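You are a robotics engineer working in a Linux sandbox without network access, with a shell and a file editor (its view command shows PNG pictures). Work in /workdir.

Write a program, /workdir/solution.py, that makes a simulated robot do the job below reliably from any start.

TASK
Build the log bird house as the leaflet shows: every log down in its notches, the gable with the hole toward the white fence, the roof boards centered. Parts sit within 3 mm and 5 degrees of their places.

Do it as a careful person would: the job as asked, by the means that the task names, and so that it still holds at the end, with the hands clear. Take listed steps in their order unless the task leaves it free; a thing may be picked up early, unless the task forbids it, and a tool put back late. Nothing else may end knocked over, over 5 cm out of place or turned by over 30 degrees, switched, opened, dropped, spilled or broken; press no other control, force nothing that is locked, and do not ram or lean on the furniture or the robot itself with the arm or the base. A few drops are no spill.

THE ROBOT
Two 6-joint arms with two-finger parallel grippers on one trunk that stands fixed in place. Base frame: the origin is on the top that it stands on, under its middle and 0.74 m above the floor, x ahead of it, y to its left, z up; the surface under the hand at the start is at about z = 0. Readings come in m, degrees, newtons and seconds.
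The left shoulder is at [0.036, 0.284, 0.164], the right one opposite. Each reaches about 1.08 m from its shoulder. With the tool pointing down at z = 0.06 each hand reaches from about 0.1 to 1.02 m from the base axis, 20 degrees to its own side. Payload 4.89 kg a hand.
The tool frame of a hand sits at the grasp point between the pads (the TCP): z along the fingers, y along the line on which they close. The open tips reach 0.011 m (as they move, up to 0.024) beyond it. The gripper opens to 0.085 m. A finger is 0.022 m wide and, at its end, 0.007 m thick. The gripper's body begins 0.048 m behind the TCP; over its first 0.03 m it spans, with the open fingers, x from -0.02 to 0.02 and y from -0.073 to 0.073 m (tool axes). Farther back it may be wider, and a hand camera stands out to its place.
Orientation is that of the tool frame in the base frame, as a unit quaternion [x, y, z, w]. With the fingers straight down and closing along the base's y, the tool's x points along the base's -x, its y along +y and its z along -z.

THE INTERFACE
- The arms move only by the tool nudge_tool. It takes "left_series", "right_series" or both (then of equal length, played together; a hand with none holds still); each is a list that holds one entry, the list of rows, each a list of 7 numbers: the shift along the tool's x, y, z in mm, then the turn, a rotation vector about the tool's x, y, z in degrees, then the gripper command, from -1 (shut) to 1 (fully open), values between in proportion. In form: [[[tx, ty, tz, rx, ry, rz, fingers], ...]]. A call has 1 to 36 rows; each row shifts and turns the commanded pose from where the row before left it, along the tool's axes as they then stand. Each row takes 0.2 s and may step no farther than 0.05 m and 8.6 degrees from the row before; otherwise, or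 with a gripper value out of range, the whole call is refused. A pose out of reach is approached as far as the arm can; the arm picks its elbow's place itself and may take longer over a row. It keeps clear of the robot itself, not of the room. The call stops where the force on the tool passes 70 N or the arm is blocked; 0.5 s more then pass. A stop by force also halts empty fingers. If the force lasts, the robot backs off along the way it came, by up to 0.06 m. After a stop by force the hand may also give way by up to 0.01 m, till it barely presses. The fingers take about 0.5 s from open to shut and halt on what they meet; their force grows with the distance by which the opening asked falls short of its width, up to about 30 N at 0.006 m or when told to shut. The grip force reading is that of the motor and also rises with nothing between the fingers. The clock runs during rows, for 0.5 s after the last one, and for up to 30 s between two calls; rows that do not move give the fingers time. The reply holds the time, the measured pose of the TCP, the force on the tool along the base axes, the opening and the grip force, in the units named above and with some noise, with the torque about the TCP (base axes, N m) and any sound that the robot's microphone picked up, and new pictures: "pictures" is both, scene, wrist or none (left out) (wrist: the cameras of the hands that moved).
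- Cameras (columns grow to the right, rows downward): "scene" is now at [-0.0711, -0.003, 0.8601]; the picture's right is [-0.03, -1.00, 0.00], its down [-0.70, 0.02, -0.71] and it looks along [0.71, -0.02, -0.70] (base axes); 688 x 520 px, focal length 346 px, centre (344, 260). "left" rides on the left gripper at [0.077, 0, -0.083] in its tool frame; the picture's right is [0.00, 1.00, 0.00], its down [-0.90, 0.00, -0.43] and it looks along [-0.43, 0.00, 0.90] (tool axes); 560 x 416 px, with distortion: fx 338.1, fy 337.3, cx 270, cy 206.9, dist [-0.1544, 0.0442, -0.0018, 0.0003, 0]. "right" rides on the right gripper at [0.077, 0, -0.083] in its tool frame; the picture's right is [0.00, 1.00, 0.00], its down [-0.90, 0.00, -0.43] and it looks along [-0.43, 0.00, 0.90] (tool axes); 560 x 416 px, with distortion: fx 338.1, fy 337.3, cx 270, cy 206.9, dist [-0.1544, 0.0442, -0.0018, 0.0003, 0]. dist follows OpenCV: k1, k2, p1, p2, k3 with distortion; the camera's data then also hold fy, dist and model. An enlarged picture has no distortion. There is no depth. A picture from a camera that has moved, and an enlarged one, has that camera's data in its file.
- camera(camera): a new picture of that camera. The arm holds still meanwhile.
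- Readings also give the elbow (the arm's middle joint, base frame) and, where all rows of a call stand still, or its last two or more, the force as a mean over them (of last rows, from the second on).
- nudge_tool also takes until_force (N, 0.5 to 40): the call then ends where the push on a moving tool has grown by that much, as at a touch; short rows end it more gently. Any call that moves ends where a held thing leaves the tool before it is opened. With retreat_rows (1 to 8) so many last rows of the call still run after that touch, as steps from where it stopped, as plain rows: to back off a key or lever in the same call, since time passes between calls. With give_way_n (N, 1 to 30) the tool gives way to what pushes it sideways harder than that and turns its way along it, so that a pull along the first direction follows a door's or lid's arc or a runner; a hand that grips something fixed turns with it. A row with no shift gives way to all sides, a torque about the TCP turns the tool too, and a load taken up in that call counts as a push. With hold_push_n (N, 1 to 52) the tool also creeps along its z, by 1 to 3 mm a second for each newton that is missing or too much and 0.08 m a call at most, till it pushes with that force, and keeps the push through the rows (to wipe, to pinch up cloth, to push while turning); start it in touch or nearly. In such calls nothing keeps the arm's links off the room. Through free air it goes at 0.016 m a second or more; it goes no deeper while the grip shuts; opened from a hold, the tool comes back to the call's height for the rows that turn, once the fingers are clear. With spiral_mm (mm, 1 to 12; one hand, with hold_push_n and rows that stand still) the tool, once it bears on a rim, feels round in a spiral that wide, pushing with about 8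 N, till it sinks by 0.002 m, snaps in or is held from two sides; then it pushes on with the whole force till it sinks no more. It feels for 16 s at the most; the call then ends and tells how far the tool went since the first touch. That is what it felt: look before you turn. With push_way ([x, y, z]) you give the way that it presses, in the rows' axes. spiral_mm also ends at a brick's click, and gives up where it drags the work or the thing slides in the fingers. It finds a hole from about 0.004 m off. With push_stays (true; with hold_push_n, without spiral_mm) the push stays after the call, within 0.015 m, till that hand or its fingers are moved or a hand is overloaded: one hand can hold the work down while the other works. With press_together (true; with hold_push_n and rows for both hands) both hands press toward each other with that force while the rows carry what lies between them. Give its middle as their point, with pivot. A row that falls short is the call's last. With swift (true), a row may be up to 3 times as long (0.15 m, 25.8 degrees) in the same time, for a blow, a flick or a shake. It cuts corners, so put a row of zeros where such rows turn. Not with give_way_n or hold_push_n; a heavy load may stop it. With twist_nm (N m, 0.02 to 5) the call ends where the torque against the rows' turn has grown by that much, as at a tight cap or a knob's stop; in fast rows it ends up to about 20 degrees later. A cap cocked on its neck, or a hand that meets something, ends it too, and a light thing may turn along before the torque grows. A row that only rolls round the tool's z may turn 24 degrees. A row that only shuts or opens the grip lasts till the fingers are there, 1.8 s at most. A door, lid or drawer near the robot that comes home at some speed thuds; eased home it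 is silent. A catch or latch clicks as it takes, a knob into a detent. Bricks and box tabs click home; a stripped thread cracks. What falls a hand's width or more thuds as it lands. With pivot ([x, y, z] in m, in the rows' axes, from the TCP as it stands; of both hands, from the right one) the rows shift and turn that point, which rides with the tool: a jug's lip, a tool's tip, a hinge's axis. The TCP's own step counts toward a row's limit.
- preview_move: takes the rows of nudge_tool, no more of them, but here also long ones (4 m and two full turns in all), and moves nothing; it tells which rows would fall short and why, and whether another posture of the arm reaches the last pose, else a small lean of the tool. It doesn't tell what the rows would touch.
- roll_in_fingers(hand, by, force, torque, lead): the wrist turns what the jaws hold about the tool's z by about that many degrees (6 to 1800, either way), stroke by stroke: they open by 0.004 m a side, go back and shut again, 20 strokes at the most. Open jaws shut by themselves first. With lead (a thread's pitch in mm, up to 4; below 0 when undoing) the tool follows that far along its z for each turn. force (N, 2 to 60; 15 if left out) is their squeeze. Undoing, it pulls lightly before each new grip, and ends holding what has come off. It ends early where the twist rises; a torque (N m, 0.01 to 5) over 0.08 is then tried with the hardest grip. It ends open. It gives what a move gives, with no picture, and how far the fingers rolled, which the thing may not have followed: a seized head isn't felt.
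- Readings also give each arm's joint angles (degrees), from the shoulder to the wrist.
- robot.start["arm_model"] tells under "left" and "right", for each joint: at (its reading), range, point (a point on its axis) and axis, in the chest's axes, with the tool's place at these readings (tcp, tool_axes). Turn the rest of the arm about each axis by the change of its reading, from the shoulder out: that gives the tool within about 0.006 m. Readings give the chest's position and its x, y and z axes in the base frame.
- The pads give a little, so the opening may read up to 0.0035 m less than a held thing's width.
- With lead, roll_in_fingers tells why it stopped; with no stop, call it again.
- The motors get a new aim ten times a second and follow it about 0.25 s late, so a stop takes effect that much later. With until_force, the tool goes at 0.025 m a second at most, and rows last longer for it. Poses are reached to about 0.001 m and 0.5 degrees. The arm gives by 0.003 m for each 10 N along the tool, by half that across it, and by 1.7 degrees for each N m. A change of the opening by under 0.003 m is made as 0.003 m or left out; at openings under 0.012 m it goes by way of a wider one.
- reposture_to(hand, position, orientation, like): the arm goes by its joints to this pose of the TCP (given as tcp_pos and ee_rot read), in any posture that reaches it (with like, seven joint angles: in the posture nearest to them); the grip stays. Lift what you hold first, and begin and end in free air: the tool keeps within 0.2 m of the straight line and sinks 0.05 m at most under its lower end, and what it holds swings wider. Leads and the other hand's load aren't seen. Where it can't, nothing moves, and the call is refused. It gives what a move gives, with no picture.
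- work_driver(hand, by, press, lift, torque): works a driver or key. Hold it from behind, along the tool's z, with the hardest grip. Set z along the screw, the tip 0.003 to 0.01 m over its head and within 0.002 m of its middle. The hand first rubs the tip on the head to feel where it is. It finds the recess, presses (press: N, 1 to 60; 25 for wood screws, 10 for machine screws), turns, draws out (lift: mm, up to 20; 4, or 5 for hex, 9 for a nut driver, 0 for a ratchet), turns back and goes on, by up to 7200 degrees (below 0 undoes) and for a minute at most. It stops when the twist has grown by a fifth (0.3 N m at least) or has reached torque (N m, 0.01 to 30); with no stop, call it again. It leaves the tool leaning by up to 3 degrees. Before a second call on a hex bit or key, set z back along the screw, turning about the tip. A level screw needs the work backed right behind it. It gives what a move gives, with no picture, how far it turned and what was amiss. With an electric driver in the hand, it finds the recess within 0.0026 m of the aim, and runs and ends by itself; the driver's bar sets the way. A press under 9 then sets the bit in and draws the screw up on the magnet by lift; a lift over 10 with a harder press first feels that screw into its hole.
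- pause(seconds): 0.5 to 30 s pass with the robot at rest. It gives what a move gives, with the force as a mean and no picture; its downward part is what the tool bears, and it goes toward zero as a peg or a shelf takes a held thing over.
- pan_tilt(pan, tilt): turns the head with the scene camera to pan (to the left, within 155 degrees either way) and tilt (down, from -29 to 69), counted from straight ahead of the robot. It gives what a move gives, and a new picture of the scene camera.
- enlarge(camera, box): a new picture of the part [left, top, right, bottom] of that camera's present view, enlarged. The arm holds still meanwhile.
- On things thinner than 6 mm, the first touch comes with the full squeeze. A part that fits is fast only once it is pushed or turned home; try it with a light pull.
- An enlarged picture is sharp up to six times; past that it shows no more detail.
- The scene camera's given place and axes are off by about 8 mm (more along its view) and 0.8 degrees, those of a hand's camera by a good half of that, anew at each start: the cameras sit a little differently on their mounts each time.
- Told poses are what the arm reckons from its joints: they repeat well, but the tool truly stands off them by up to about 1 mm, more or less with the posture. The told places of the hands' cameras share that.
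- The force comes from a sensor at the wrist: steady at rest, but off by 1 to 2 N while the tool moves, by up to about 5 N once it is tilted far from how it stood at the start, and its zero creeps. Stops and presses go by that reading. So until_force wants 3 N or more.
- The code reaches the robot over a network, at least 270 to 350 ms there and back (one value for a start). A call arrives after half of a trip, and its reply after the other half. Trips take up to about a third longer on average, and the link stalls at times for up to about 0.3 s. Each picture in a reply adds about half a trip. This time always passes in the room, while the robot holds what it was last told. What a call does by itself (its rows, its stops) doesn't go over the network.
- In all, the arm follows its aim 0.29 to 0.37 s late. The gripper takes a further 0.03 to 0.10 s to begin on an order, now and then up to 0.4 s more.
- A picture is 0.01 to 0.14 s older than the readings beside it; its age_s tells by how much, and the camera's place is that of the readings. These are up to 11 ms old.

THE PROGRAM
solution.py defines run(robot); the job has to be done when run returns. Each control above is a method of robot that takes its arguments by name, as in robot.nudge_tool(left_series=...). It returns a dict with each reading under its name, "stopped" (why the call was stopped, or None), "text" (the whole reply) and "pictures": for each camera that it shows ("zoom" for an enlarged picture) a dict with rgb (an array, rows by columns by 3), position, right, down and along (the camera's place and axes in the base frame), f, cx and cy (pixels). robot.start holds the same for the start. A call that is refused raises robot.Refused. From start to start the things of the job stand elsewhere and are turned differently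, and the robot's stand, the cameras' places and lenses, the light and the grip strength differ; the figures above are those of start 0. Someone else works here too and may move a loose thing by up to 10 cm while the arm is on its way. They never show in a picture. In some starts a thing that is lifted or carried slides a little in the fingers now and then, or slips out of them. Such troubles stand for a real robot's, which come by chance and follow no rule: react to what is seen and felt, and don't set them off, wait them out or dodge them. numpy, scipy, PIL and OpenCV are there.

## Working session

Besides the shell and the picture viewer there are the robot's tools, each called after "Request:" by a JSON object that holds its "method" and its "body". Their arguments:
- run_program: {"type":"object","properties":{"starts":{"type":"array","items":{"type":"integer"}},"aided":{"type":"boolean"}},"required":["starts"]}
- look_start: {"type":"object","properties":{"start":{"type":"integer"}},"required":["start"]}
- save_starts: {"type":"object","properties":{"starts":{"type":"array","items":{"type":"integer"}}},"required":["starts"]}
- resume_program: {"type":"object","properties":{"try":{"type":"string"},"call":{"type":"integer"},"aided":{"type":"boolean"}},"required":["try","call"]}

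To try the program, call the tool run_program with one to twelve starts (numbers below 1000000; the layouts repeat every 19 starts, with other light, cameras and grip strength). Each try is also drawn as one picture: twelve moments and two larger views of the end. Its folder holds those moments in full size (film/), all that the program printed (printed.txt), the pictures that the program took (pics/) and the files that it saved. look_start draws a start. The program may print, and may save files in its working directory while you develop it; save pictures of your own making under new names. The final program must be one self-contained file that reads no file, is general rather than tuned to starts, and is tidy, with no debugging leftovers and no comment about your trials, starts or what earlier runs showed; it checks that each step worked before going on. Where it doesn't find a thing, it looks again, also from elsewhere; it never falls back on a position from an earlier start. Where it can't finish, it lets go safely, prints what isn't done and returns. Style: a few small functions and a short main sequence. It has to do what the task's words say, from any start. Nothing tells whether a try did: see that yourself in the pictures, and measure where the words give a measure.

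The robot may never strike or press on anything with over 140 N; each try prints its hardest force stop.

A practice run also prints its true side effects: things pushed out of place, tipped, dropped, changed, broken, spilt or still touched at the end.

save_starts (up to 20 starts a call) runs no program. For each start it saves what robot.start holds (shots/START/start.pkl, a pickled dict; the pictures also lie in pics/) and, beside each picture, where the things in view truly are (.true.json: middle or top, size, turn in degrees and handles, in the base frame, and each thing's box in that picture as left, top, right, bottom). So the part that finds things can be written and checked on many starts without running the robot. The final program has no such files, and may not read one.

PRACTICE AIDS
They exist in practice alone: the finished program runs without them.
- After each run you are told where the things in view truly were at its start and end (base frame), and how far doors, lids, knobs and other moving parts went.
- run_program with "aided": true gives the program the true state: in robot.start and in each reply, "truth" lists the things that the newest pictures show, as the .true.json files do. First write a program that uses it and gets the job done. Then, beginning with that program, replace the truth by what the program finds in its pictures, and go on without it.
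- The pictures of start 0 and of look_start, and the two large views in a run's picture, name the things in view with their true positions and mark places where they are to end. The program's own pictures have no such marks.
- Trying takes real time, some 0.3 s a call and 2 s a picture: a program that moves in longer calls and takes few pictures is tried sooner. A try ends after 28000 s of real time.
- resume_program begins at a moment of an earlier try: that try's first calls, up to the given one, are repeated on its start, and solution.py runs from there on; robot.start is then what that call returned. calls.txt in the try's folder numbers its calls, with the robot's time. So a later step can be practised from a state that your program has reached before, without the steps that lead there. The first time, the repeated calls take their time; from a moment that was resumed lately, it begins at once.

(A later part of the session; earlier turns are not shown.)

View /workdir/v/a.png

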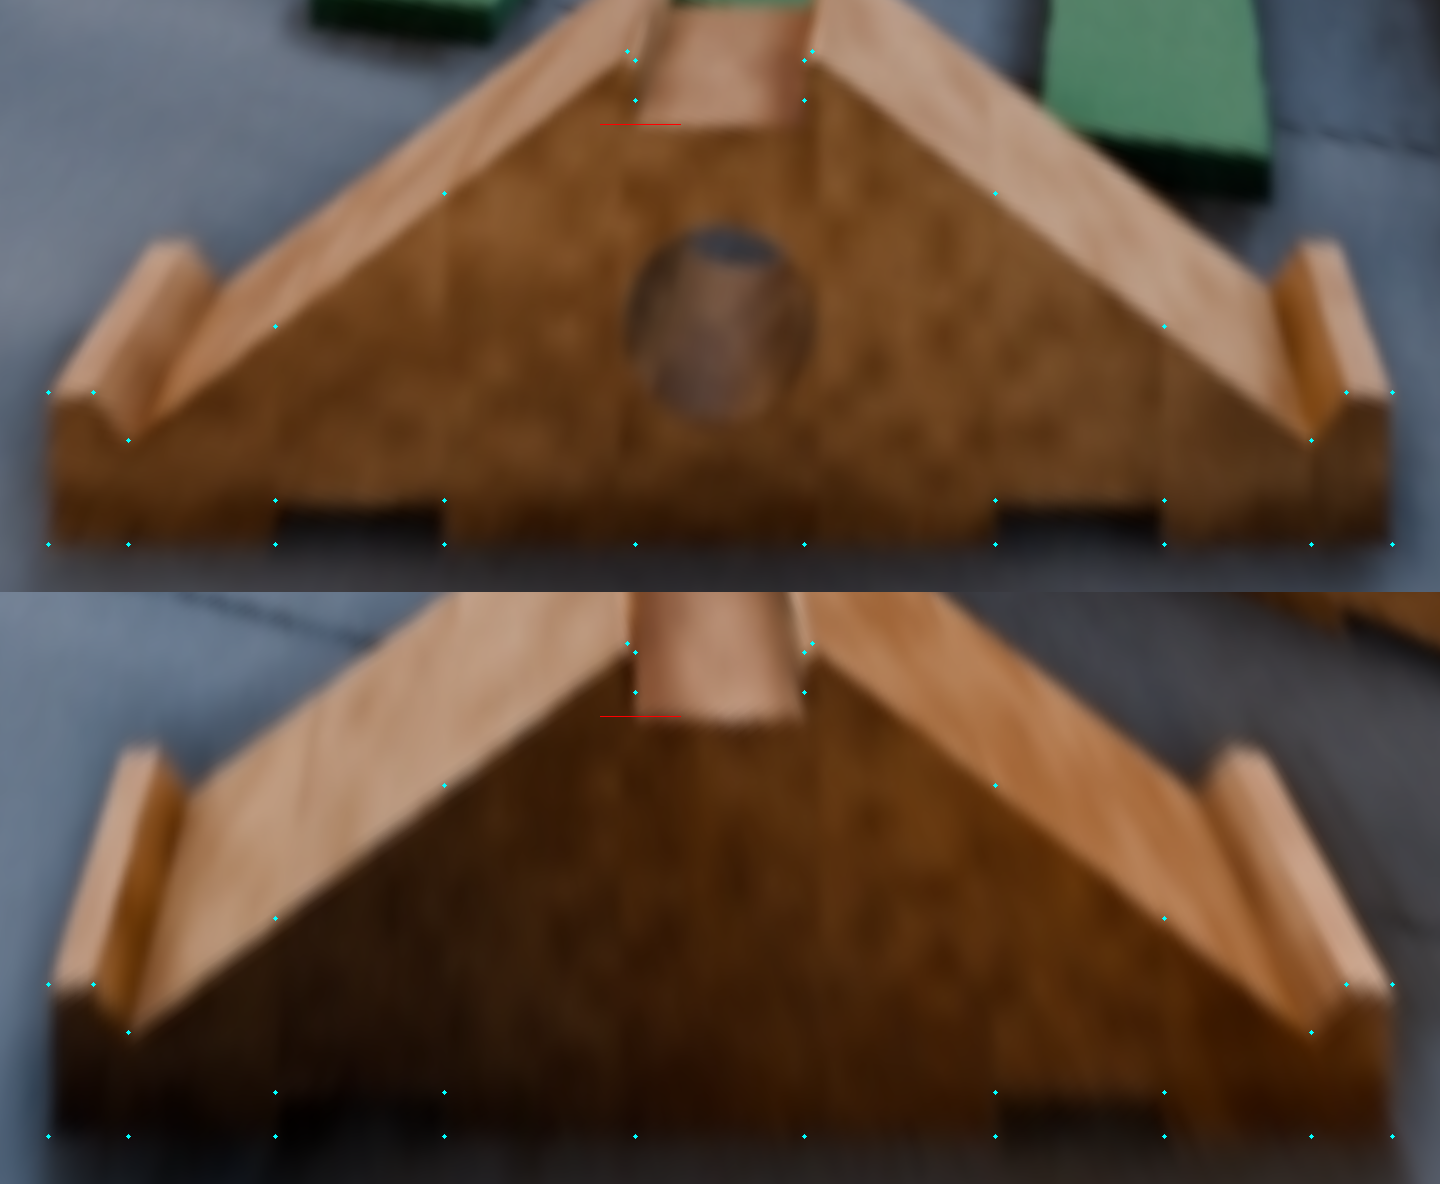

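```bash
cd /workdir; ls; wc -l src/*.py dev/*.py
```

```text
dev
pics
runs
shots
solution.py
src
start0
v
   207 src/a_geometry.py
   162 src/b_vision.py
   151 src/c_robot.py
   103 src/d_arm.py
   128 src/e_plan.py
   116 src/f_find.py
   198 src/g_bench.py
   125 src/h_choose.py
   156 src/i_work.py
    58 dev/base0.py
     7 dev/build.py
    30 dev/card.py
    29 dev/card2.py
    32 dev/feas.py
    30 dev/feas2.py
    24 dev/feas3.py
     7 dev/feas4.py
    20 dev/feas5.py
     7 dev/feas6.py
    37 dev/flib.py
    17 dev/hits.py
    90 dev/hook.py
    33 dev/kin0.py
    16 dev/lib.py
    42 dev/lift0.py
    47 dev/main0.py
    38 dev/main1.py
    21 dev/maps.py
     4 dev/mn.py
    30 dev/probe.py
    19 dev/rec.py
    24 dev/survey0.py
    26 dev/svy.py
     9 dev/t1.py
    16 dev/t2.py
    16 dev/t3.py
    18 dev/t_cal.py
    38 dev/t_dim.py
    34 dev/t_dim2.py
    19 dev/t_find.py
    10 dev/t_stand.py
     9 dev/view.py
  2203 total
```

```bash
cd /workdir; cat src/a_geometry.py src/b_vision.py
```

```text
"""Builds the log bird house.

The hand cameras find the parts by fitting their shapes to the edges in the pictures. A box model of the
room keeps arms and hands clear and decides which hand takes a part and how. Lengths are in metres.
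"""
import functools
import itertools

import cv2
import numpy as np
from scipy.optimize import least_squares
from scipy.sparse.csgraph import shortest_path
from scipy.spatial import ConvexHull
from scipy.spatial.transform import Rotation

MM = 0.001
DEG = np.pi / 180
STEP_UNITS = np.repeat([MM, DEG], 3)


class Trouble(Exception):
    """A step that didn't work."""


# ---------------------------------------------------------------- poses (4 x 4 matrices)

def shift(x=0.0, y=0.0, z=0.0):
    pose = np.eye(4)
    pose[:3, 3] = x, y, z
    return pose


def twist(v):
    """The pose of a shift v[:3] and a rotation vector v[3:]."""
    pose = shift(*v[:3])
    pose[:3, :3] = cv2.Rodrigues(np.array(v[3:], float))[0]
    return pose


def untwist(pose):
    return np.r_[pose[:3, 3], Rotation.from_matrix(pose[:3, :3]).as_rotvec()]


def turn(axis, degrees):
    return twist(np.eye(6)[3 + 'xyz'.index(axis)] * degrees * DEG)


def inv(pose):
    return np.linalg.inv(pose)


def apply(pose, points):
    return points @ pose[:3, :3].T + pose[:3, 3]


def moved(frame, bodies):
    """Bodies are pairs of a shape and its pose."""
    return [(shape, frame @ pose) for shape, pose in bodies]


def unit(v):
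    return v / np.linalg.norm(v, axis=-1, keepdims=True)


def level(pose):
    """The nearest pose that stands upright on the table."""
    return shift(*pose[:2, 3]) @ turn('z', np.arctan2(pose[1, 0], pose[0, 0]) / DEG)


def between(a, b, step):
    """Poses on the straight way from a to b, about a step apart."""
    v = untwist(inv(a) @ b)
    count = 1 + int((np.linalg.norm(v[:3]) + 0.3 * np.linalg.norm(v[3:])) / step)
    return [a @ twist(v * (k + 1) / count) for k in range(count)]


def gap(a, b):
    """Distance and angle (degrees) between two poses."""
    v = untwist(inv(a) @ b)
    return np.linalg.norm(v[:3]), np.linalg.norm(v[3:]) / DEG


# ---------------------------------------------------------------- shapes

def block(x, y, z):
    """The corners of a box, from its ranges in mm."""
    return np.array(list(itertools.product(x, y, z))) * MM


def slab(outline):
    """The corners of an (x, z) outline in mm that is as thick as a log."""
    return np.array([(x, y, z) for x, z in outline for y in (-10, 10)]) * MM


class Shape:
    """A union of convex solids, with points along its edges and with boxes around it."""

    def __init__(self, solids, step=2.5 * MM, one_box=True):
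        self.solids, self.step = solids, step
        groups = [np.concatenate(solids)] if one_box else solids
        self.boxes = [((g.max(0) + g.min(0)) / 2, np.ptp(g, axis=0) / 2) for g in groups]

    def crate(self):
        """The shape of the boxes, with a little to spare."""
        return Shape([middle + (half + 2 * MM) * block(*[(-1000, 1000)] * 3) for middle, half in self.boxes])

    def faces(self):
        faces = [np.unique(ConvexHull(s).equations.round(7), axis=0) for s in self.solids]
        most = max(map(len, faces))
        return np.array([np.r_[f, f[[0] * (most - len(f))]] for f in faces], np.float32)

    def edges(self):
        """Rows of a point, the edge's direction and the normals of the two faces that meet there."""
        edges = np.array([row for solid in self.solids for row in self.edge_points(ConvexHull(solid))])
        for own, other in ((2, 3), (3, 2)):
            normal = edges[:, own]
            beyond = edges[:, 0] + unit(np.cross(np.cross(normal, edges[:, other]), normal)) * 0.2 * MM
            runs_on = self.holds(beyond - normal * 0.02 * MM) & ~self.holds(beyond + normal * 0.02 * MM)
            edges = edges[~runs_on]
        return edges

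    def skin(self):
        """Points on the boxes, about a centimetre apart."""
        points = []
        for middle, half in self.boxes:
            grid = np.array(list(itertools.product(*[np.linspace(-1, 1, 2 + int(h / 0.007)) for h in half])))
            points.append(middle + half * grid[abs(grid).max(1) == 1])
        return np.concatenate(points)

    def edge_points(self, hull):
        for i, neighbours in enumerate(hull.neighbors):
            for j in neighbours[neighbours > i]:
                first, second = hull.equations[[i, j], :3]
                if first @ second < 0.98:
                    a, b = hull.points[np.intersect1d(hull.simplices[i], hull.simplices[j])]
                    count = int(round(np.linalg.norm(b - a) / self.step))
                    for k in range(count):
                        yield a + (b - a) * (k + 0.5) / count, unit(b - a), first, second

    def heights(self, points):
        return np.tensordot(points.astype(np.float32), self.faces[..., :3], (-1, -1)) + self.faces[..., 3]

    def holds(self, points):
        return (self.heights(points).max(-1) < 0).any(-1)

    def hides(self, points, eye):
        """Which points lie behind the shape, seen from the eye."""
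        near, far = self.heights(points) + 0.05 * MM, self.heights(eye)
        share = near / (near - far + 1e-12)
        enter = np.where(near > 0, np.where(far < 0, share, 2), 0).max(-1)
        leave = np.where(far > 0, np.where(near < 0, share, -1), 1).min(-1)
        return (enter < leave).any(-1)


def log_shape(length, notch, bottom=-11):
    """An eight-sided log along x, with a notch above and below near either end."""
    def piece(*rings):
        return np.array([(x, sy * y, max(sz * z, bottom)) for x, ring in rings for y, z in ring
                         for sy in (-1, 1) for sz in (-1, 1)]) * MM

    full, eased, neck = [(10, 5.9), (5, 10.8)], [(10, 4.9), (5, 9.8)], [(10, 4.8), (9.2, 5.5)]
    inner, outer, end = notch - 10.6, notch + 10.6, length / 2
    solids = [piece((-inner, eased), (1 - inner, full), (inner - 1, full), (inner, eased))]
    for s in (-1, 1):
        solids.append(piece((s * inner, neck), (s * outer, neck)))
        solids.append(piece((s * outer, eased), (s * (outer + 1), full), (s * (end - 1), full), (s * end, eased)))
    return Shape(solids)


def gable_shape():
    """A gable along x; the origin is in the middle of its base."""
    def roof(x):
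        return x, EAVE[1] + (EAVE[0] - x) * np.tan(PITCH * DEG)

    half = [[(84, 0), (84, 18.9), (78.3, 18.9), EAVE, (EAVE[0], 0)],
            [(EAVE[0], 0), EAVE, roof(55.6), (55.6, 0)],
            [(55.6, 5.4), roof(55.6), roof(34.4), (34.4, 5.4)],
            [(34.4, 0), roof(34.4), roof(11.6), (10.6, 60.5), (10.6, 0)]]
    middle = slab([(-10.6, 0), (10.6, 0), (10.6, RIDGE_SEAT), (-10.6, RIDGE_SEAT)])
    return Shape([middle] + [slab([(s * x, z) for x, z in outline]) for outline in half for s in (-1, 1)], one_box=False)


def fence_shape():
    posts = [block((125.5, 130.5), (y - 2.5, y + 2.5), (22, 38)) for y in range(-75, 76, 25)]
    return Shape([block((125, 131), (-80, 80), (38, 43))] + posts)


EAVE, PITCH, RIDGE_SEAT = (73.9, 12.9), 38.0, 55.5
SHORT, LONG, GABLE = log_shape(150, 45), log_shape(180, 60), gable_shape()
BOARD = Shape([block((-90, 90), (-19, 19), (-4.5, 4.5))])

# The floor's origin is under the middle of the house, and its x points to the fence.
FLOOR = [(Shape([block((-100, 135), (-90, 90), (0, 22))]), shift()), (fence_shape(), shift())]
FLOOR += [(log_shape(180, 60, bottom=0), shift(0, y * MM, 22 * MM)) for y in (-45, 45)]

# A stand's origin is under the middle of its card's lower edge, and the card leans toward its x.
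STAND = [(Shape([block((0, 3), (-208, 208), (0, 306))], 8 * MM), shift(z=3 * MM) @ turn('y', 30)),
         (Shape([block((0, 195), (-208, 208), (0, 3))], 8 * MM), shift())]

# The porch rail's origin is under its inner edge; a post stands on it.
RAIL_TOP = [(Shape([block((400, 950), (-162, 0), (89, 90))], 10 * MM), shift())]
RAIL = [(Shape([block((-500, 1500), (-162, 0), (0, 90)), block((950, 1150), (-162, -20), (90, 1000))], one_box=False), shift())]
TABLE = [(Shape([block((-500, 1500), (-1500, 1500), (-500, 0))]), shift())]


# ---------------------------------------------------------------- pictures

FAINT = 0.05


class View:
    """A picture with its camera; screens are the (shape, pose) of what stands before the lens."""

    def __init__(self, picture, mount=np.eye(4), screens=()):
        self.told = shift(*picture['position'])
        axes = np.column_stack([picture['right'], picture['down'], picture['along']])
        self.told[:3, :3] = Rotation.from_matrix(axes).as_matrix()
        self.pose = self.told @ mount
        self.focal = np.array([picture['f'], picture.get('fy', picture['f'])])
        self.centre = np.array([picture['cx'], picture['cy']])
        self.dist = picture.get('dist', np.zeros(5))
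        self.rgb = cv2.GaussianBlur(picture['rgb'].astype(np.float32), (0, 0), 0.7)
        self.screens = list(screens)

    def project(self, points):
        local = apply(inv(self.pose), points)
        x, y = np.moveaxis(local[..., :2] / np.maximum(local[..., 2:], MM), -1, 0).clip(-1.5, 1.5)
        k1, k2, p1, p2 = self.dist[:4]
        r2 = x * x + y * y
        grow = 1 + k1 * r2 + k2 * r2 * r2
        bent = np.stack([x * grow + 2 * p1 * x * y + p2 * (r2 + 2 * x * x),
                         y * grow + p1 * (r2 + 2 * y * y) + 2 * p2 * x * y], -1)
        return bent * self.focal + self.centre

    def colours(self, pixels):
        return cv2.remap(self.rgb, pixels.astype(np.float32), None, cv2.INTER_LINEAR, borderMode=cv2.BORDER_REPLICATE)

    def shows(self, points, others=()):
        """Which points lie in the picture and behind nothing."""
        pixels = self.project(points)
        seen = ((pixels > 3) & (pixels < np.array(self.rgb.shape[1::-1]) - 4)).all(-1)
        for shape, pose in self.screens + list(others):
            back = inv(pose)
            seen[seen] = ~shape.hides(apply(back, points[seen]), apply(back, self.pose[:3, 3]))
        return seen


class Outline:
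    """The outline that bodies (shape, pose within the frame) have in a view, and the contrast across it."""

    def __init__(self, view, bodies, frame, others, reach):
        self.view, self.reach = view, reach
        placed = moved(frame, bodies)
        edges = np.concatenate([shape.edges @ pose[:3, :3].T + np.outer([1, 0, 0, 0], pose[:3, 3]) for shape, pose in placed])
        facing = np.einsum('nij,nj->ni', edges[:, 2:], unit(view.pose[:3, 3] - edges[:, 0]))
        edges = edges[(facing.min(1) < 0) & (facing.max(1) > 0)]
        outward = unit(edges[:, 2] + edges[:, 3])
        seen = view.shows(edges[:, 0], placed + list(others))
        points, along, outward = edges[seen, 0], edges[seen, 1], outward[seen]
        self.points = apply(inv(frame), points)
        self.pixels = view.project(points)
        normals = unit((view.project(points + along * MM) - self.pixels)[:, ::-1] * (1, -1) + 1e-9)
        self.normals = normals * np.sign(((view.project(points + outward * MM) - self.pixels) * normals).sum(1, keepdims=True))
        self.slopes = np.stack([self.offsets(frame @ twist(step)) for step in np.eye(6) * 1e-4], 1) / 1e-4
        self.contrast = self.measure() if len(points) else np.zeros((0, 4 * reach + 1))

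    def offsets(self, frame):
        """How far the outline moves outward, in pixels, with the bodies at another frame."""
        return ((self.view.project(apply(frame, self.points)) - self.pixels) * self.normals).sum(1)

    def measure(self):
        steps = np.arange(-2 * self.reach - 1, 2 * self.reach + 2) / 2
        rgb = self.view.colours(self.pixels[:, None] + self.normals[:, None] * steps[:, None])
        change = rgb[:, 2:] - rgb[:, :-2]
        tones = change @ np.array([[0.25, 0.25, 0.25], [1, 0, -1], [-0.7, 1.4, -0.7]]).T
        level = cv2.blur(rgb.mean(-1), (13, 1))[:, 1:-1]
        return np.linalg.norm(tones, axis=-1) / (level + 25)

    def nearest_edges(self, within):
        """For each point the offset to the clearest edge nearby, and how clear that is (0 to 1)."""
        c, rows = self.contrast, np.arange(len(self.contrast))
        steps = np.arange(1 - 2 * self.reach, 2 * self.reach) / 2
        peaks = c[:, 1:-1] * (c[:, 1:-1] >= c[:, :-2]) * (c[:, 1:-1] > c[:, 2:])
        best = (peaks * np.exp(-(steps / within) ** 2) * (abs(steps) <= 1.5 * within)).argmax(1)
        a, b, d = (c[rows, best + k] for k in range(3))
        offset = steps[best] + 0.25 * (a - d) / np.minimum(a - 2 * b + d, -1e-9)
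        strength = peaks[rows, best] * (abs(steps[best]) <= 1.5 * within)
        return np.where(strength > 0, offset, 0), strength ** 2 / (strength ** 2 + FAINT ** 2)


def scan(outlines, spread):
    """The step, among a grid over the three widest freedoms, that gathers the most contrast."""
    slopes = np.concatenate([o.slopes for o in outlines])
    contrast = np.concatenate([o.contrast for o in outlines]).astype(np.float32)
    keep = slice(None, None, 1 + len(slopes) // 700)
    slopes, contrast = slopes[keep], (contrast / (contrast + 3 * FAINT))[keep]
    travel = np.percentile(abs(slopes), 98, axis=0) * spread
    wide = np.argsort(-travel)[:3]
    halves = np.clip(np.ceil(travel[wide] / 1.5), 1, 9).astype(int)
    steps = np.zeros((np.prod(2 * halves + 1), 6))
    steps[:, wide] = list(itertools.product(*[np.linspace(-1, 1, 2 * h + 1) for h in halves])) * spread[wide]
    coarse = (travel[wide] / halves).max()
    contrast = cv2.dilate(contrast, np.ones((1, 2 * int(coarse / 1.5) + 1), np.uint8))
    columns = ((steps @ slopes.T) * 2 + contrast.shape[1] / 2).astype(np.int32).clip(0, contrast.shape[1] - 1)
    best = steps[contrast[np.arange(len(slopes)), columns].sum(1).argmax()]
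    narrower = spread.copy()
    narrower[wide] *= np.minimum(1, 2 / halves)
    return best, narrower, coarse


class Fit:
    """The frame, within spread (mm and degrees along its own axes) of a guess, that lays bodies on the pictures' edges.

    match is the share of their outline that has an edge under it; doubt is how loosely each freedom is held.
    """

    def __init__(self, views, bodies, guess, spread, others=()):
        spread = np.array(spread) * STEP_UNITS
        self.pose, self.match, self.support, self.doubt, self.outlines = guess, 0.0, -np.inf, spread, []
        left, coarse = spread, np.inf
        while coarse > 1.6:
            outlines = [Outline(v, bodies, self.pose, others, 60 if coarse > 4 else 16) for v in views]
            if sum(len(o.points) for o in outlines) < 20:
                return
            step, left, coarse = scan(outlines, left)
            self.pose = self.pose @ twist(step)
        for within in (2.5, 1.8, 1.2, 1.2):
            self.outlines = [Outline(v, bodies, self.pose, others, 5) for v in views]
            self.settle(within, untwist(inv(guess) @ self.pose), spread)

    def settle(self, within, strayed, spread):
        slopes = np.concatenate([o.slopes for o in self.outlines])
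        offsets, clear = np.concatenate([o.nearest_edges(within) for o in self.outlines], 1)
        step = np.zeros(6)
        for _ in range(4):
            weights = clear / (1 + ((offsets - slopes @ step) / (within / 2)) ** 2)
            normal = slopes.T @ (slopes * weights[:, None]) / 2 + np.diag(spread ** -2.0)
            step = np.linalg.solve(normal, slopes.T @ (weights * offsets) / 2 - strayed / spread ** 2)
        self.pose = self.pose @ twist(step)
        self.covariance = inv(normal)
        self.doubt = np.sqrt(np.diag(self.covariance))
        self.hits = clear * (abs(offsets - slopes @ step) < 1)
        self.match = self.hits.sum() / max(len(offsets), 20)
        self.support = (self.hits - 0.5).sum()


def calibrate(views, frame):
    """How the camera truly sits on its mount, and the floor's frame, from views of the floor."""
    sightings = []
    for view in views:
        fit = Fit([view], FLOOR, frame, (16, 16, 8, 1.5, 1.5, 3))
        if fit.match > 0.45:
            noise = 4 * fit.covariance + np.diag(((0.5, 0.5, 0.5, 0.15, 0.15, 0.1) * STEP_UNITS) ** 2)
            sightings.append((view.told, inv(view.pose) @ fit.pose, inv(np.linalg.cholesky(noise))))
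    usual = np.r_[(4.5, 4.5, 4.5, 0.45, 0.45, 0.45) * STEP_UNITS, (50, 50, 0.7, 0.2, 0.2, 10) * STEP_UNITS]

    def misses(x):
        floor = level(frame) @ twist(x[6:])
        return np.r_[x / usual, np.ravel([weigh @ untwist(inv(told @ twist(x[:6]) @ seen) @ floor) for told, seen, weigh in sightings])]

    best = least_squares(misses, np.zeros(12), loss='soft_l1', x_scale=usual)
    print('calibration', len(sightings), abs(best.fun[12:]).reshape(-1, 6).max(1), best.x[6:] / STEP_UNITS)  #D
    if (abs(best.fun[12:]).reshape(-1, 6).max(1) < 5).sum() < len(views) - 1:
        raise Trouble('the views of the floor do not agree')
    return twist(best.x[:6]), level(frame @ twist(best.x[6:]))
```

```bash
cd /workdir; cat src/c_robot.py src/d_arm.py src/e_plan.py
```

```text
# ---------------------------------------------------------------- the robot's build

SIDES = {'left': 1, 'right': -1}
WIDE_OPEN = 0.085
DOWN = np.diag([-1.0, 1.0, -1.0, 1.0])
LENS = shift(0.077, 0, -0.083) @ turn('y', -25.5) @ turn('z', 90)
WRIST, UPPER_ARM, FOREARM = 0.242, 0.425, 0.392
UP = np.array([0.0, 0.0, 1.0])
PLENTY = 0.03

PALM = Shape([block((-20, 20), (-73, 73), (-90, -48)), block((-55, -30), (-18, 18), (-127, -88)),
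              block((35, 102), (-18, 18), (-125, -78))], one_box=False)


def pointing(x, y, z, yaw=0, tilt=0, lean=0):
    """A tool's pose; with no tilt or lean its fingers point straight down."""
    return shift(x, y, z) @ turn('z', yaw) @ turn('y', tilt) @ turn('x', lean) @ DOWN


def fingertip(width):
    """How far the tips reach beyond the tool's origin."""
    return np.sqrt(0.057 ** 2 - (width / 2 - 0.0055) ** 2) - 0.0327


@functools.lru_cache(None)
def fingers(millimetres):
    half, tip = millimetres / 2, fingertip(millimetres * MM) / MM
    pads = [block((-11, 11), (s * half, s * (half + 8)), (tip - 38, tip)) for s in (-1, 1)]
    knuckles = [block((-15, 15), (s * half, s * (half + 31)), (-48, tip - 36)) for s in (-1, 1)]
    return Shape(pads + knuckles, one_box=False)


@functools.lru_cache(None)
def finger_screen(millimetres):
    """A little more than what the fingers hide from a camera."""
    half, tip = millimetres / 2, fingertip(millimetres * MM) / MM
    pads = [np.r_[block((-13, 13), (s * (half - 1.5), s * (half + 11)), (tip + 2,)),
                  block((-16, 16), (s * (half - 1.5), s * (half + 19)), (tip - 40,))] for s in (-1, 1)]
    knuckles = [np.r_[block((-17, 17), (s * (half - 1.5), s * (half + 27)), (tip - 35,)),
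                      block((-22, 22), (s * 4, s * 73), (-52, -90))] for s in (-1, 1)]
    return Shape(pads + knuckles)


def arm_axes(side, place, way):
    """The arm's base and wrist, and its directions ahead, inward and along the wrist, for a tool's place and z."""
    s = SIDES[side]
    base, wrist = np.array([0.06, 0.42 * s, 0.164]), place - WRIST * way
    x, y, _ = (wrist - base).T
    heading = np.arctan2(y, x) + s * np.arcsin(np.minimum(0.134 / np.hypot(x, y), 1))
    ahead = np.column_stack([np.cos(heading), np.sin(heading), 0 * x])
    leftward = np.cross(UP, ahead)
    return base, wrist, ahead, -s * leftward, unit(np.cross(way, leftward))


def rolls(side, poses):
    """The angle of the last joint."""
    x, z = poses[:, :3, 0], poses[:, :3, 2]
    along = arm_axes(side, poses[:, :3, 3], z)[4]
    return np.arctan2((x * np.cross(z, along)).sum(1), -(x * along).sum(1))


def links(side, poses):
    """The arm's links as capsules (from, to, radius) for tool poses, and how far within easy reach these are."""
    z = poses[:, :3, 2]
    base, wrist, ahead, inward, along = arm_axes(side, poses[:, :3, 3], z)
    hinge = wrist - 0.1 * along
    out, up = ((hinge - base) * ahead).sum(1), hinge[:, 2] - base[2]
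    span = np.hypot(out, up)
    lean = np.arctan2(out, up) - np.arccos(np.minimum((UPPER_ARM ** 2 + span ** 2 - FOREARM ** 2) / (2 * UPPER_ARM * span), 1))
    upper = ahead * np.sin(lean)[:, None] + UP * np.cos(lean)[:, None]
    shoulder = base + 0.138 * inward
    elbow = base + 0.007 * inward + UPPER_ARM * upper
    below = 0.03 * (ahead * np.cos(lean)[:, None] - UP * np.sin(lean)[:, None])
    corners = [shoulder + below + way * 0.036 * inward for way in (-1, 1)]
    capsules = [(corner, corner + 0.44 * upper, 0.032) for corner in corners]
    capsules += [(shoulder, shoulder + 0.42 * upper, 0.058), (shoulder - 0.1 * inward, shoulder + 0.04 * inward, 0.06),
                 (elbow - 0.025 * inward, elbow + 0.17 * inward, 0.058), (elbow, hinge - 0.127 * inward, 0.038),
                 (hinge - 0.165 * inward, hinge, 0.04), (hinge - 0.035 * along, wrist, 0.04),
                 (wrist - 0.037 * z, wrist + 0.117 * z, 0.04)]
    limits = [span - 0.3, 2 * (0.808 - span), 0.1 * (168 * DEG - abs(rolls(side, poses))),
              0.3 * (0.93 - abs((z * inward).sum(1))), 0.2 * (along[:, 2] + 0.8), 0.2 * ((along * ahead).sum(1) + 0.1)]
    return capsules, np.min(limits, 0)


def blend(side, a, b, shares):
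    """Poses on the way from a to b; the last joint turns evenly and so stays in its range."""
    ends = np.array([a, b])
    weights = np.column_stack([1 - shares, shares])
    place, z, roll = weights @ ends[:, :3, 3], unit(weights @ ends[:, :3, 2]), weights @ rolls(side, ends)[:, None]
    along = arm_axes(side, place, z)[4]
    x = np.sin(roll) * np.cross(z, along) - np.cos(roll) * along
    poses = np.tile(np.eye(4), (len(shares), 1, 1))
    poses[:, :3] = np.stack([x, np.cross(z, x), z, place], -1)
    return poses


# ---------------------------------------------------------------- clearances

def boxes_of(bodies):
    """Obstacles are rounded boxes: the way into their frame, their half sizes and their rounding."""
    return [(inv(pose @ shift(*middle)), half, 0.0) for shape, pose in bodies for middle, half in shape.boxes]


def capsule_box(a, b, radius):
    pose = shift(*(a + b) / 2)
    pose[:3, :3] = np.linalg.svd((b - a)[None])[2].T
    return inv(pose), np.array([np.linalg.norm(b - a) / 2, 0, 0]), radius


def hand_boxes(pose, width):
    return boxes_of([(PALM, pose), (fingers(round(width / MM)), pose)])


def arm_boxes(side, pose, width):
    return [capsule_box(a[0], b[0], radius) for a, b, radius in links(side, pose[None])[0]] + hand_boxes(pose, width)


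def clearance(clouds, boxes):
    """For each cloud of points its least distance from the boxes, up to a distance that is plenty."""
    def distance(points, back, half, radius):
        x, y, z = np.moveaxis(abs(apply(back, points)) - half, -1, 0)
        return np.sqrt(x.clip(0) ** 2 + y.clip(0) ** 2 + z.clip(0) ** 2) + np.maximum(x, np.maximum(y, z)).clip(None, 0) - radius

    middles = clouds.mean(1)
    sizes = np.linalg.norm(clouds - middles[:, None], axis=-1).max(1)
    least = np.full(len(clouds), PLENTY + 0.07)
    for box in boxes:
        near = np.flatnonzero(distance(middles, *box) - sizes < least)
        if len(near):
            least[near] = np.minimum(least[near], distance(clouds[near], *box).min(1))
    return least


def shape_clearance(shape, poses, boxes):
    return clearance(shape.skin @ poses[:, :3, :3].transpose(0, 2, 1) + poses[:, None, :3, 3], boxes)


def arm_clearance(side, poses, boxes):
    """The room that is left around the arm and the palm, beyond what they need; below zero where out of reach."""
    capsules, room = links(side, poses)
    room = np.minimum(room, PLENTY)
    for a, b, radius in capsules:
        left = room > -0.02
        shares = np.linspace(0, 1, 2 + int(np.linalg.norm(b[0] - a[0]) / 0.02))[:, None]
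        points = a[left, None] + (b - a)[left, None] * shares
        room[left] = np.minimum(room[left], clearance(points, boxes) - radius - 0.007)
    left = room > -0.02
    room[left] = np.minimum(room[left], shape_clearance(PALM, poses[left], boxes) - 0.007)
    return room


# ---------------------------------------------------------------- an arm

class Arm:
    """One arm: its moves, its camera and what it holds (part, at the pose hold within the tool's frame)."""

    def __init__(self, robot, side):
        self.robot, self.side = robot, side
        self.rest = pointing(0.55, 0.27 * SIDES[side], 0.43)
        self.mount, self.bias = np.eye(4), np.zeros(3)
        self.asked = WIDE_OPEN
        self.part = self.hold = self.way = None
        self.read(robot.start)
        self.pose = self.measured

    def read(self, reply):
        self.measured = shift(*(reply[self.side + '_tcp_pos'] + self.bias))
        self.measured[:3, :3] = Rotation.from_quat(reply[self.side + '_ee_rot']).as_matrix()
        self.width = reply[self.side + '_gripper_width']
        self.force = np.array(reply[self.side + '_contact_force'])  #D

    def nudge(self, steps, **options):
        rows = [[*map(float, step / STEP_UNITS), 2 * self.asked / WIDE_OPEN - 1] for step in steps]
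        return self.robot.nudge_tool(**{self.side + '_series': [rows]}, **options)

    def play(self, poses, **options):
        """Runs through the poses, one to a row. Tells why it stopped short, if it did."""
        for first in range(0, len(poses), 36):
            chain = [self.pose, *poses[first:first + 36]]
            reply = self.nudge([untwist(inv(a) @ b) for a, b in zip(chain, chain[1:])], pictures='none', **options)
            self.read(reply)
            self.pose = chain[-1]
            if reply['stopped']:
                self.pose = self.measured
                return reply['stopped']
        return None

    def rows_to(self, start, goal, pace):
        """Poses from start to goal that begin and end gently."""
        fine = blend(self.side, start, goal, np.linspace(0, 1, 13))
        count = int(np.ceil(12 * max(effort(a, b, pace) for a, b in zip(fine, fine[1:])) + 1.05))
        weights = np.r_[0.3, 0.7, np.ones(count - 3), 0.7, 0.3] if count > 2 else np.ones(count)
        return list(blend(self.side, start, goal, np.cumsum(weights) / weights.sum()))

    def follow(self, *goals, pace=1.0, **options):
        stops = [self.pose, *goals]
        return self.play([pose for a, b in zip(stops, stops[1:]) for pose in self.rows_to(a, b, pace)], **options)

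    def grip(self, opening):
        self.asked = min(opening, WIDE_OPEN)
        self.play([self.pose])

    def look(self):
        """A view from the hand. Its camera's place tells the tool's pose more steadily than the readings do."""
        reply = self.nudge([np.zeros(6)], pictures='wrist')
        view = View(reply['pictures'][self.side], self.mount)
        self.pose = view.told @ inv(LENS)
        self.bias = self.pose[:3, 3] - reply[self.side + '_tcp_pos']
        self.read(reply)
        view.screens = [(finger_screen(round(self.width / MM)), self.pose)]
        return view

    def boxes(self, pose):
        load = [(self.part.kind.shape, pose @ self.hold)] if self.part else []
        return arm_boxes(self.side, pose, self.width) + boxes_of(load)

    def room(self, poses, boxes):
        """The room that is left around the arm, its fingers and what they hold."""
        room = arm_clearance(self.side, poses, boxes)
        near = room > -0.02
        tips = shape_clearance(fingers(round(max(self.asked, self.width) / MM)), poses[near], boxes)
        if self.part:
            tips = np.minimum(tips, shape_clearance(self.part.kind.shape, poses[near] @ self.hold, boxes))
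        room[near] = np.minimum(room[near], tips - 3 * MM)
        return room

    def route(self, goal, boxes):
        """The stops on the best way to a goal, short and well clear of the boxes; none where there is no way."""
        stops = [self.pose, goal, self.rest]
        for end in (self.pose, goal):
            stops += [shift(z=rise) @ end for rise in (0.04, 0.1, 0.18)]
            stops += list(blend(self.side, shift(z=0.04) @ end, self.rest, np.array([0.15, 0.35, 0.6])))
        rooms = self.room(np.array(stops), boxes)
        costs = np.zeros((len(stops), len(stops)))
        for i, j in itertools.combinations(np.flatnonzero((rooms > 0) | (np.arange(len(stops)) < 2)), 2):
            rows = effort(stops[i], stops[j], 1) + abs(np.ptp(rolls(self.side, np.array([stops[i], stops[j]])))) / (16 * DEG)
            room = self.room(blend(self.side, stops[i], stops[j], np.linspace(0, 1, 4 + int(2 * rows))), boxes)
            if room.min() > min(0, rooms[i] - MM, rooms[j] - MM):
                costs[i, j] = 3 + rows * (1 + 6 * np.mean((1 - room / PLENTY) ** 2))
        before = shortest_path(costs, directed=False, indices=1, return_predecessors=True)[1]
        if before[0] < 0:
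            return []
        way = [before[0]]
        while way[-1] != 1:
            way.append(before[way[-1]])
        return [stops[i] for i in way]


def effort(a, b, pace):
    """How many rows it takes from one pose to another."""
    distance, angle = gap(a, b)
    return max(distance / (0.045 * pace), angle / 8)


# ---------------------------------------------------------------- parts, their places and the ways to hold them

TILTS = 0, -8, 8, -16, 16, -25, 25, -35, 35, -45, 45, -55, 55
GRASP = np.dtype([('tool', float, (4, 4)), ('way', float, 3), ('width', int), ('cost', float)])


class Kind:
    """What the parts of one kind share: a shape, the turns that leave it the same, its rests on a table, and grasps.

    A hold is (roll about x, width, height of the line that the tool aims at, how far below it the tips reach,
    offsets along x, cost), in degrees and mm. Each is tried with the tool tilted about its closing line.
    Grasps from which the camera sees the mark count as better. A lying part follows the fingers by the leans.
    """

    def __init__(self, name, shape, tint, turns, rolls, mark, holds, leans=()):
        self.name, self.shape, self.tint, self.leans = name, shape, tint, (0, *leans)
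        self.turns = np.array([shift()] + [turn(axis, 180) for axis in turns])
        corners = np.concatenate(shape.solids)
        self.rests = [shift(z=-apply(turn('x', roll), corners)[:, 2].min()) @ turn('x', roll) for roll in rolls]
        self.spine = np.linspace(-0.95, 0.95, 9)[:, None] * (corners[:, 0].max(), 0, 0) + UP * (corners[:, 2].min() + 4.5 * MM)
        grasps = []
        for roll, width, level, reach, offsets, cost in holds:
            for offset, tilt in itertools.product(offsets, TILTS):
                beyond = (reach - 11 * np.sin(abs(tilt) * DEG)) / np.cos(tilt * DEG)
                tool = shift(offset * MM, 0, level * MM) @ turn('x', roll) @ turn('y', tilt) @ DOWN
                tool = tool @ shift(z=beyond * MM - fingertip(width * MM))
                x, y, z = apply(inv(tool @ LENS), np.array(mark) * MM)
                awkward = (tilt / 25) ** 2 + (offset / 30) ** 2 + max(-tilt / 12, 0) ** 2 + 3 * (abs(y) > 0.55 * z)
                grasps.append((tool, turn('x', roll)[:3, 2], width, cost + awkward))
        grasps = np.rec.array(grasps, GRASP)
        self.grasps = grasps[shape_clearance(PALM, grasps.tool, boxes_of([(shape, shift())])) > 5 * MM]


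def log_kind(name, shape, notch):
    offsets = [o for o in (0, -10, 10, -20, 20, -30, 30, -42, 42) if abs(o) < notch - 12] + [-notch - 20, notch + 20]
    holds = [(0, 20, 0, 8.3, offsets, 0), (0, 20, 0, 5.3, offsets, 1), (0, 20, 0, 2.5, offsets, 3),
             (90, 22, 0, 7.5, offsets, 0), (45, 23, 0, 8.5, offsets, 0), (135, 23, 0, 8.5, offsets, 0)]
    return Kind(name, shape, 'wood', 'xyz', (0, 45, 90, 135), (10 - notch, 0, 8), holds, leans=(-8, 8, -15, 15))


SHORT_LOG, LONG_LOG = log_kind('short log', SHORT, 45), log_kind('long log', LONG, 60)
GABLE_END = Kind('gable', GABLE, 'wood', 'z', (0, 90, -90), (-76, 0, 15),
                 [(0, 20, 30, 10, (0, -12, 12, -24, 24, -36, 36), 0), (90, 60, 30, 5, (0,), 0), (-90, 60, 30, 5, (0,), 0)])
ROOF_BOARD = Kind('roof board', BOARD, 'green', 'xyz', (0,), (-90, 0, 4),
                  [(0, 38, 0, 1.5, (0, -10, 10, -20, 20, -30, 30, -45, 45, -60, 60), 0)])
KINDS = SHORT_LOG, LONG_LOG, GABLE_END, ROOF_BOARD


class Part:
    """A loose part; hole tells for a gable whether it is the one with the hole."""

    def __init__(self, kind, pose):
        self.kind, self.pose, self.hole, self.penalty = kind, pose, None, 0

    @property
    def body(self):
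        return self.kind.shape, self.pose

    @property
    def spine(self):
        return apply(self.pose, self.kind.spine)

    def fits(self, place):
        return self.kind is place.kind and self.hole == place.hole

    def matches(self, other):
        return other.kind is self.kind and min(np.linalg.norm(self.spine - spine, axis=1).max() for spine in (other.spine, other.spine[::-1])) < 0.03

    def runs_into(self, bodies):
        return clearance(self.spine[None], boxes_of(bodies))[0] < 2 * MM


class Place:
    """Where a part belongs on the floor, and where the fingers let go of it."""

    def __init__(self, name, kind, pose, release=shift(), hole=None):
        self.name, self.kind, self.pose, self.release, self.hole = name, kind, pose, pose @ release, hole


def leaflet_steps():
    """The places, step by step as on the leaflet."""
    steps = []
    for layer in range(3):
        z = (33 + 22 * layer) * MM
        steps.append([Place(f'short log in layer {layer + 1}', SHORT_LOG, shift(x * MM, 0, z) @ turn('z', 90)) for x in (60, -60)])
        steps.append([Place(f'long log in layer {layer + 1}', LONG_LOG, shift(0, y * MM, z + 11 * MM)) for y in (45, -45)])
    top = shift(z=88 * MM)
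    steps.append([Place(name, GABLE_END, top @ shift(x * MM) @ turn('z', 90), hole=x > 0)
                  for name, x in (('gable with the hole', 60), ('plain gable', -60))])
    steps.append([Place('ridge log', LONG_LOG, top @ shift(z=(RIDGE_SEAT + 5.5) * MM))])
    slopes = [top @ turn('z', side) @ shift(0, -EAVE[0] * MM, EAVE[1] * MM) @ turn('x', PITCH) for side in (0, 180)]
    steps.append([Place('lower roof board', ROOF_BOARD, s @ shift(0, 19 * MM, 4.5 * MM), shift(0, 1 * MM, 0.5 * MM)) for s in slopes])
    steps.append([Place('upper roof board', ROOF_BOARD, s @ shift(0, 57 * MM, 4.5 * MM), shift(0, 6.5 * MM, 7.5 * MM)) for s in slopes])
    return steps


def cramp(side, frames, grasps, boxes, spare, rise):
    """A cost for how cramped grasps of parts at frames are, with fingers that open by spare and rise; inf where they won't do."""
    tools, ways = frames @ grasps.tool, (frames[..., :3, :3] @ grasps.way[..., None])[..., 0]
    widths = np.broadcast_to(grasps.width, ways.shape[:-1])
    room = np.where(tools[..., 2, 2] < -0.45, PLENTY, -1.0)
    for width, distance in itertools.product(set(widths.flat), (0, rise / 2, rise)):
        left = (room > 0) & (widths == width)
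        poses = tools[left]
        poses[:, :3, 3] += ways[left] * distance
        free = links(side, poses)[1] > 0
        free[free] = shape_clearance(fingers(width + spare), poses[free], boxes) > 0.8 * MM
        room[left] = np.where(free, room[left], -1)
        if free.any():
            left &= room > 0
            room[left] = np.minimum(room[left], arm_clearance(side, poses[free], boxes))
    return np.where(room > 0, 2 * (1 - room / 0.015).clip(0) ** 2, np.inf)


def cheapest(costs, further, bound=np.inf):
    """The least sum, if under a bound, of the costs and of further ones that are slow to work out, and its index."""
    order, best = np.argsort(costs), None
    for first in range(0, len(order), 80):
        batch = order[first:first + 80]
        batch = batch[costs[batch] < bound]
        if not len(batch):
            break
        totals = costs[batch] + further(batch)
        if totals.min() < bound:
            bound, best = totals.min(), batch[totals.argmin()]
    return bound, best
```

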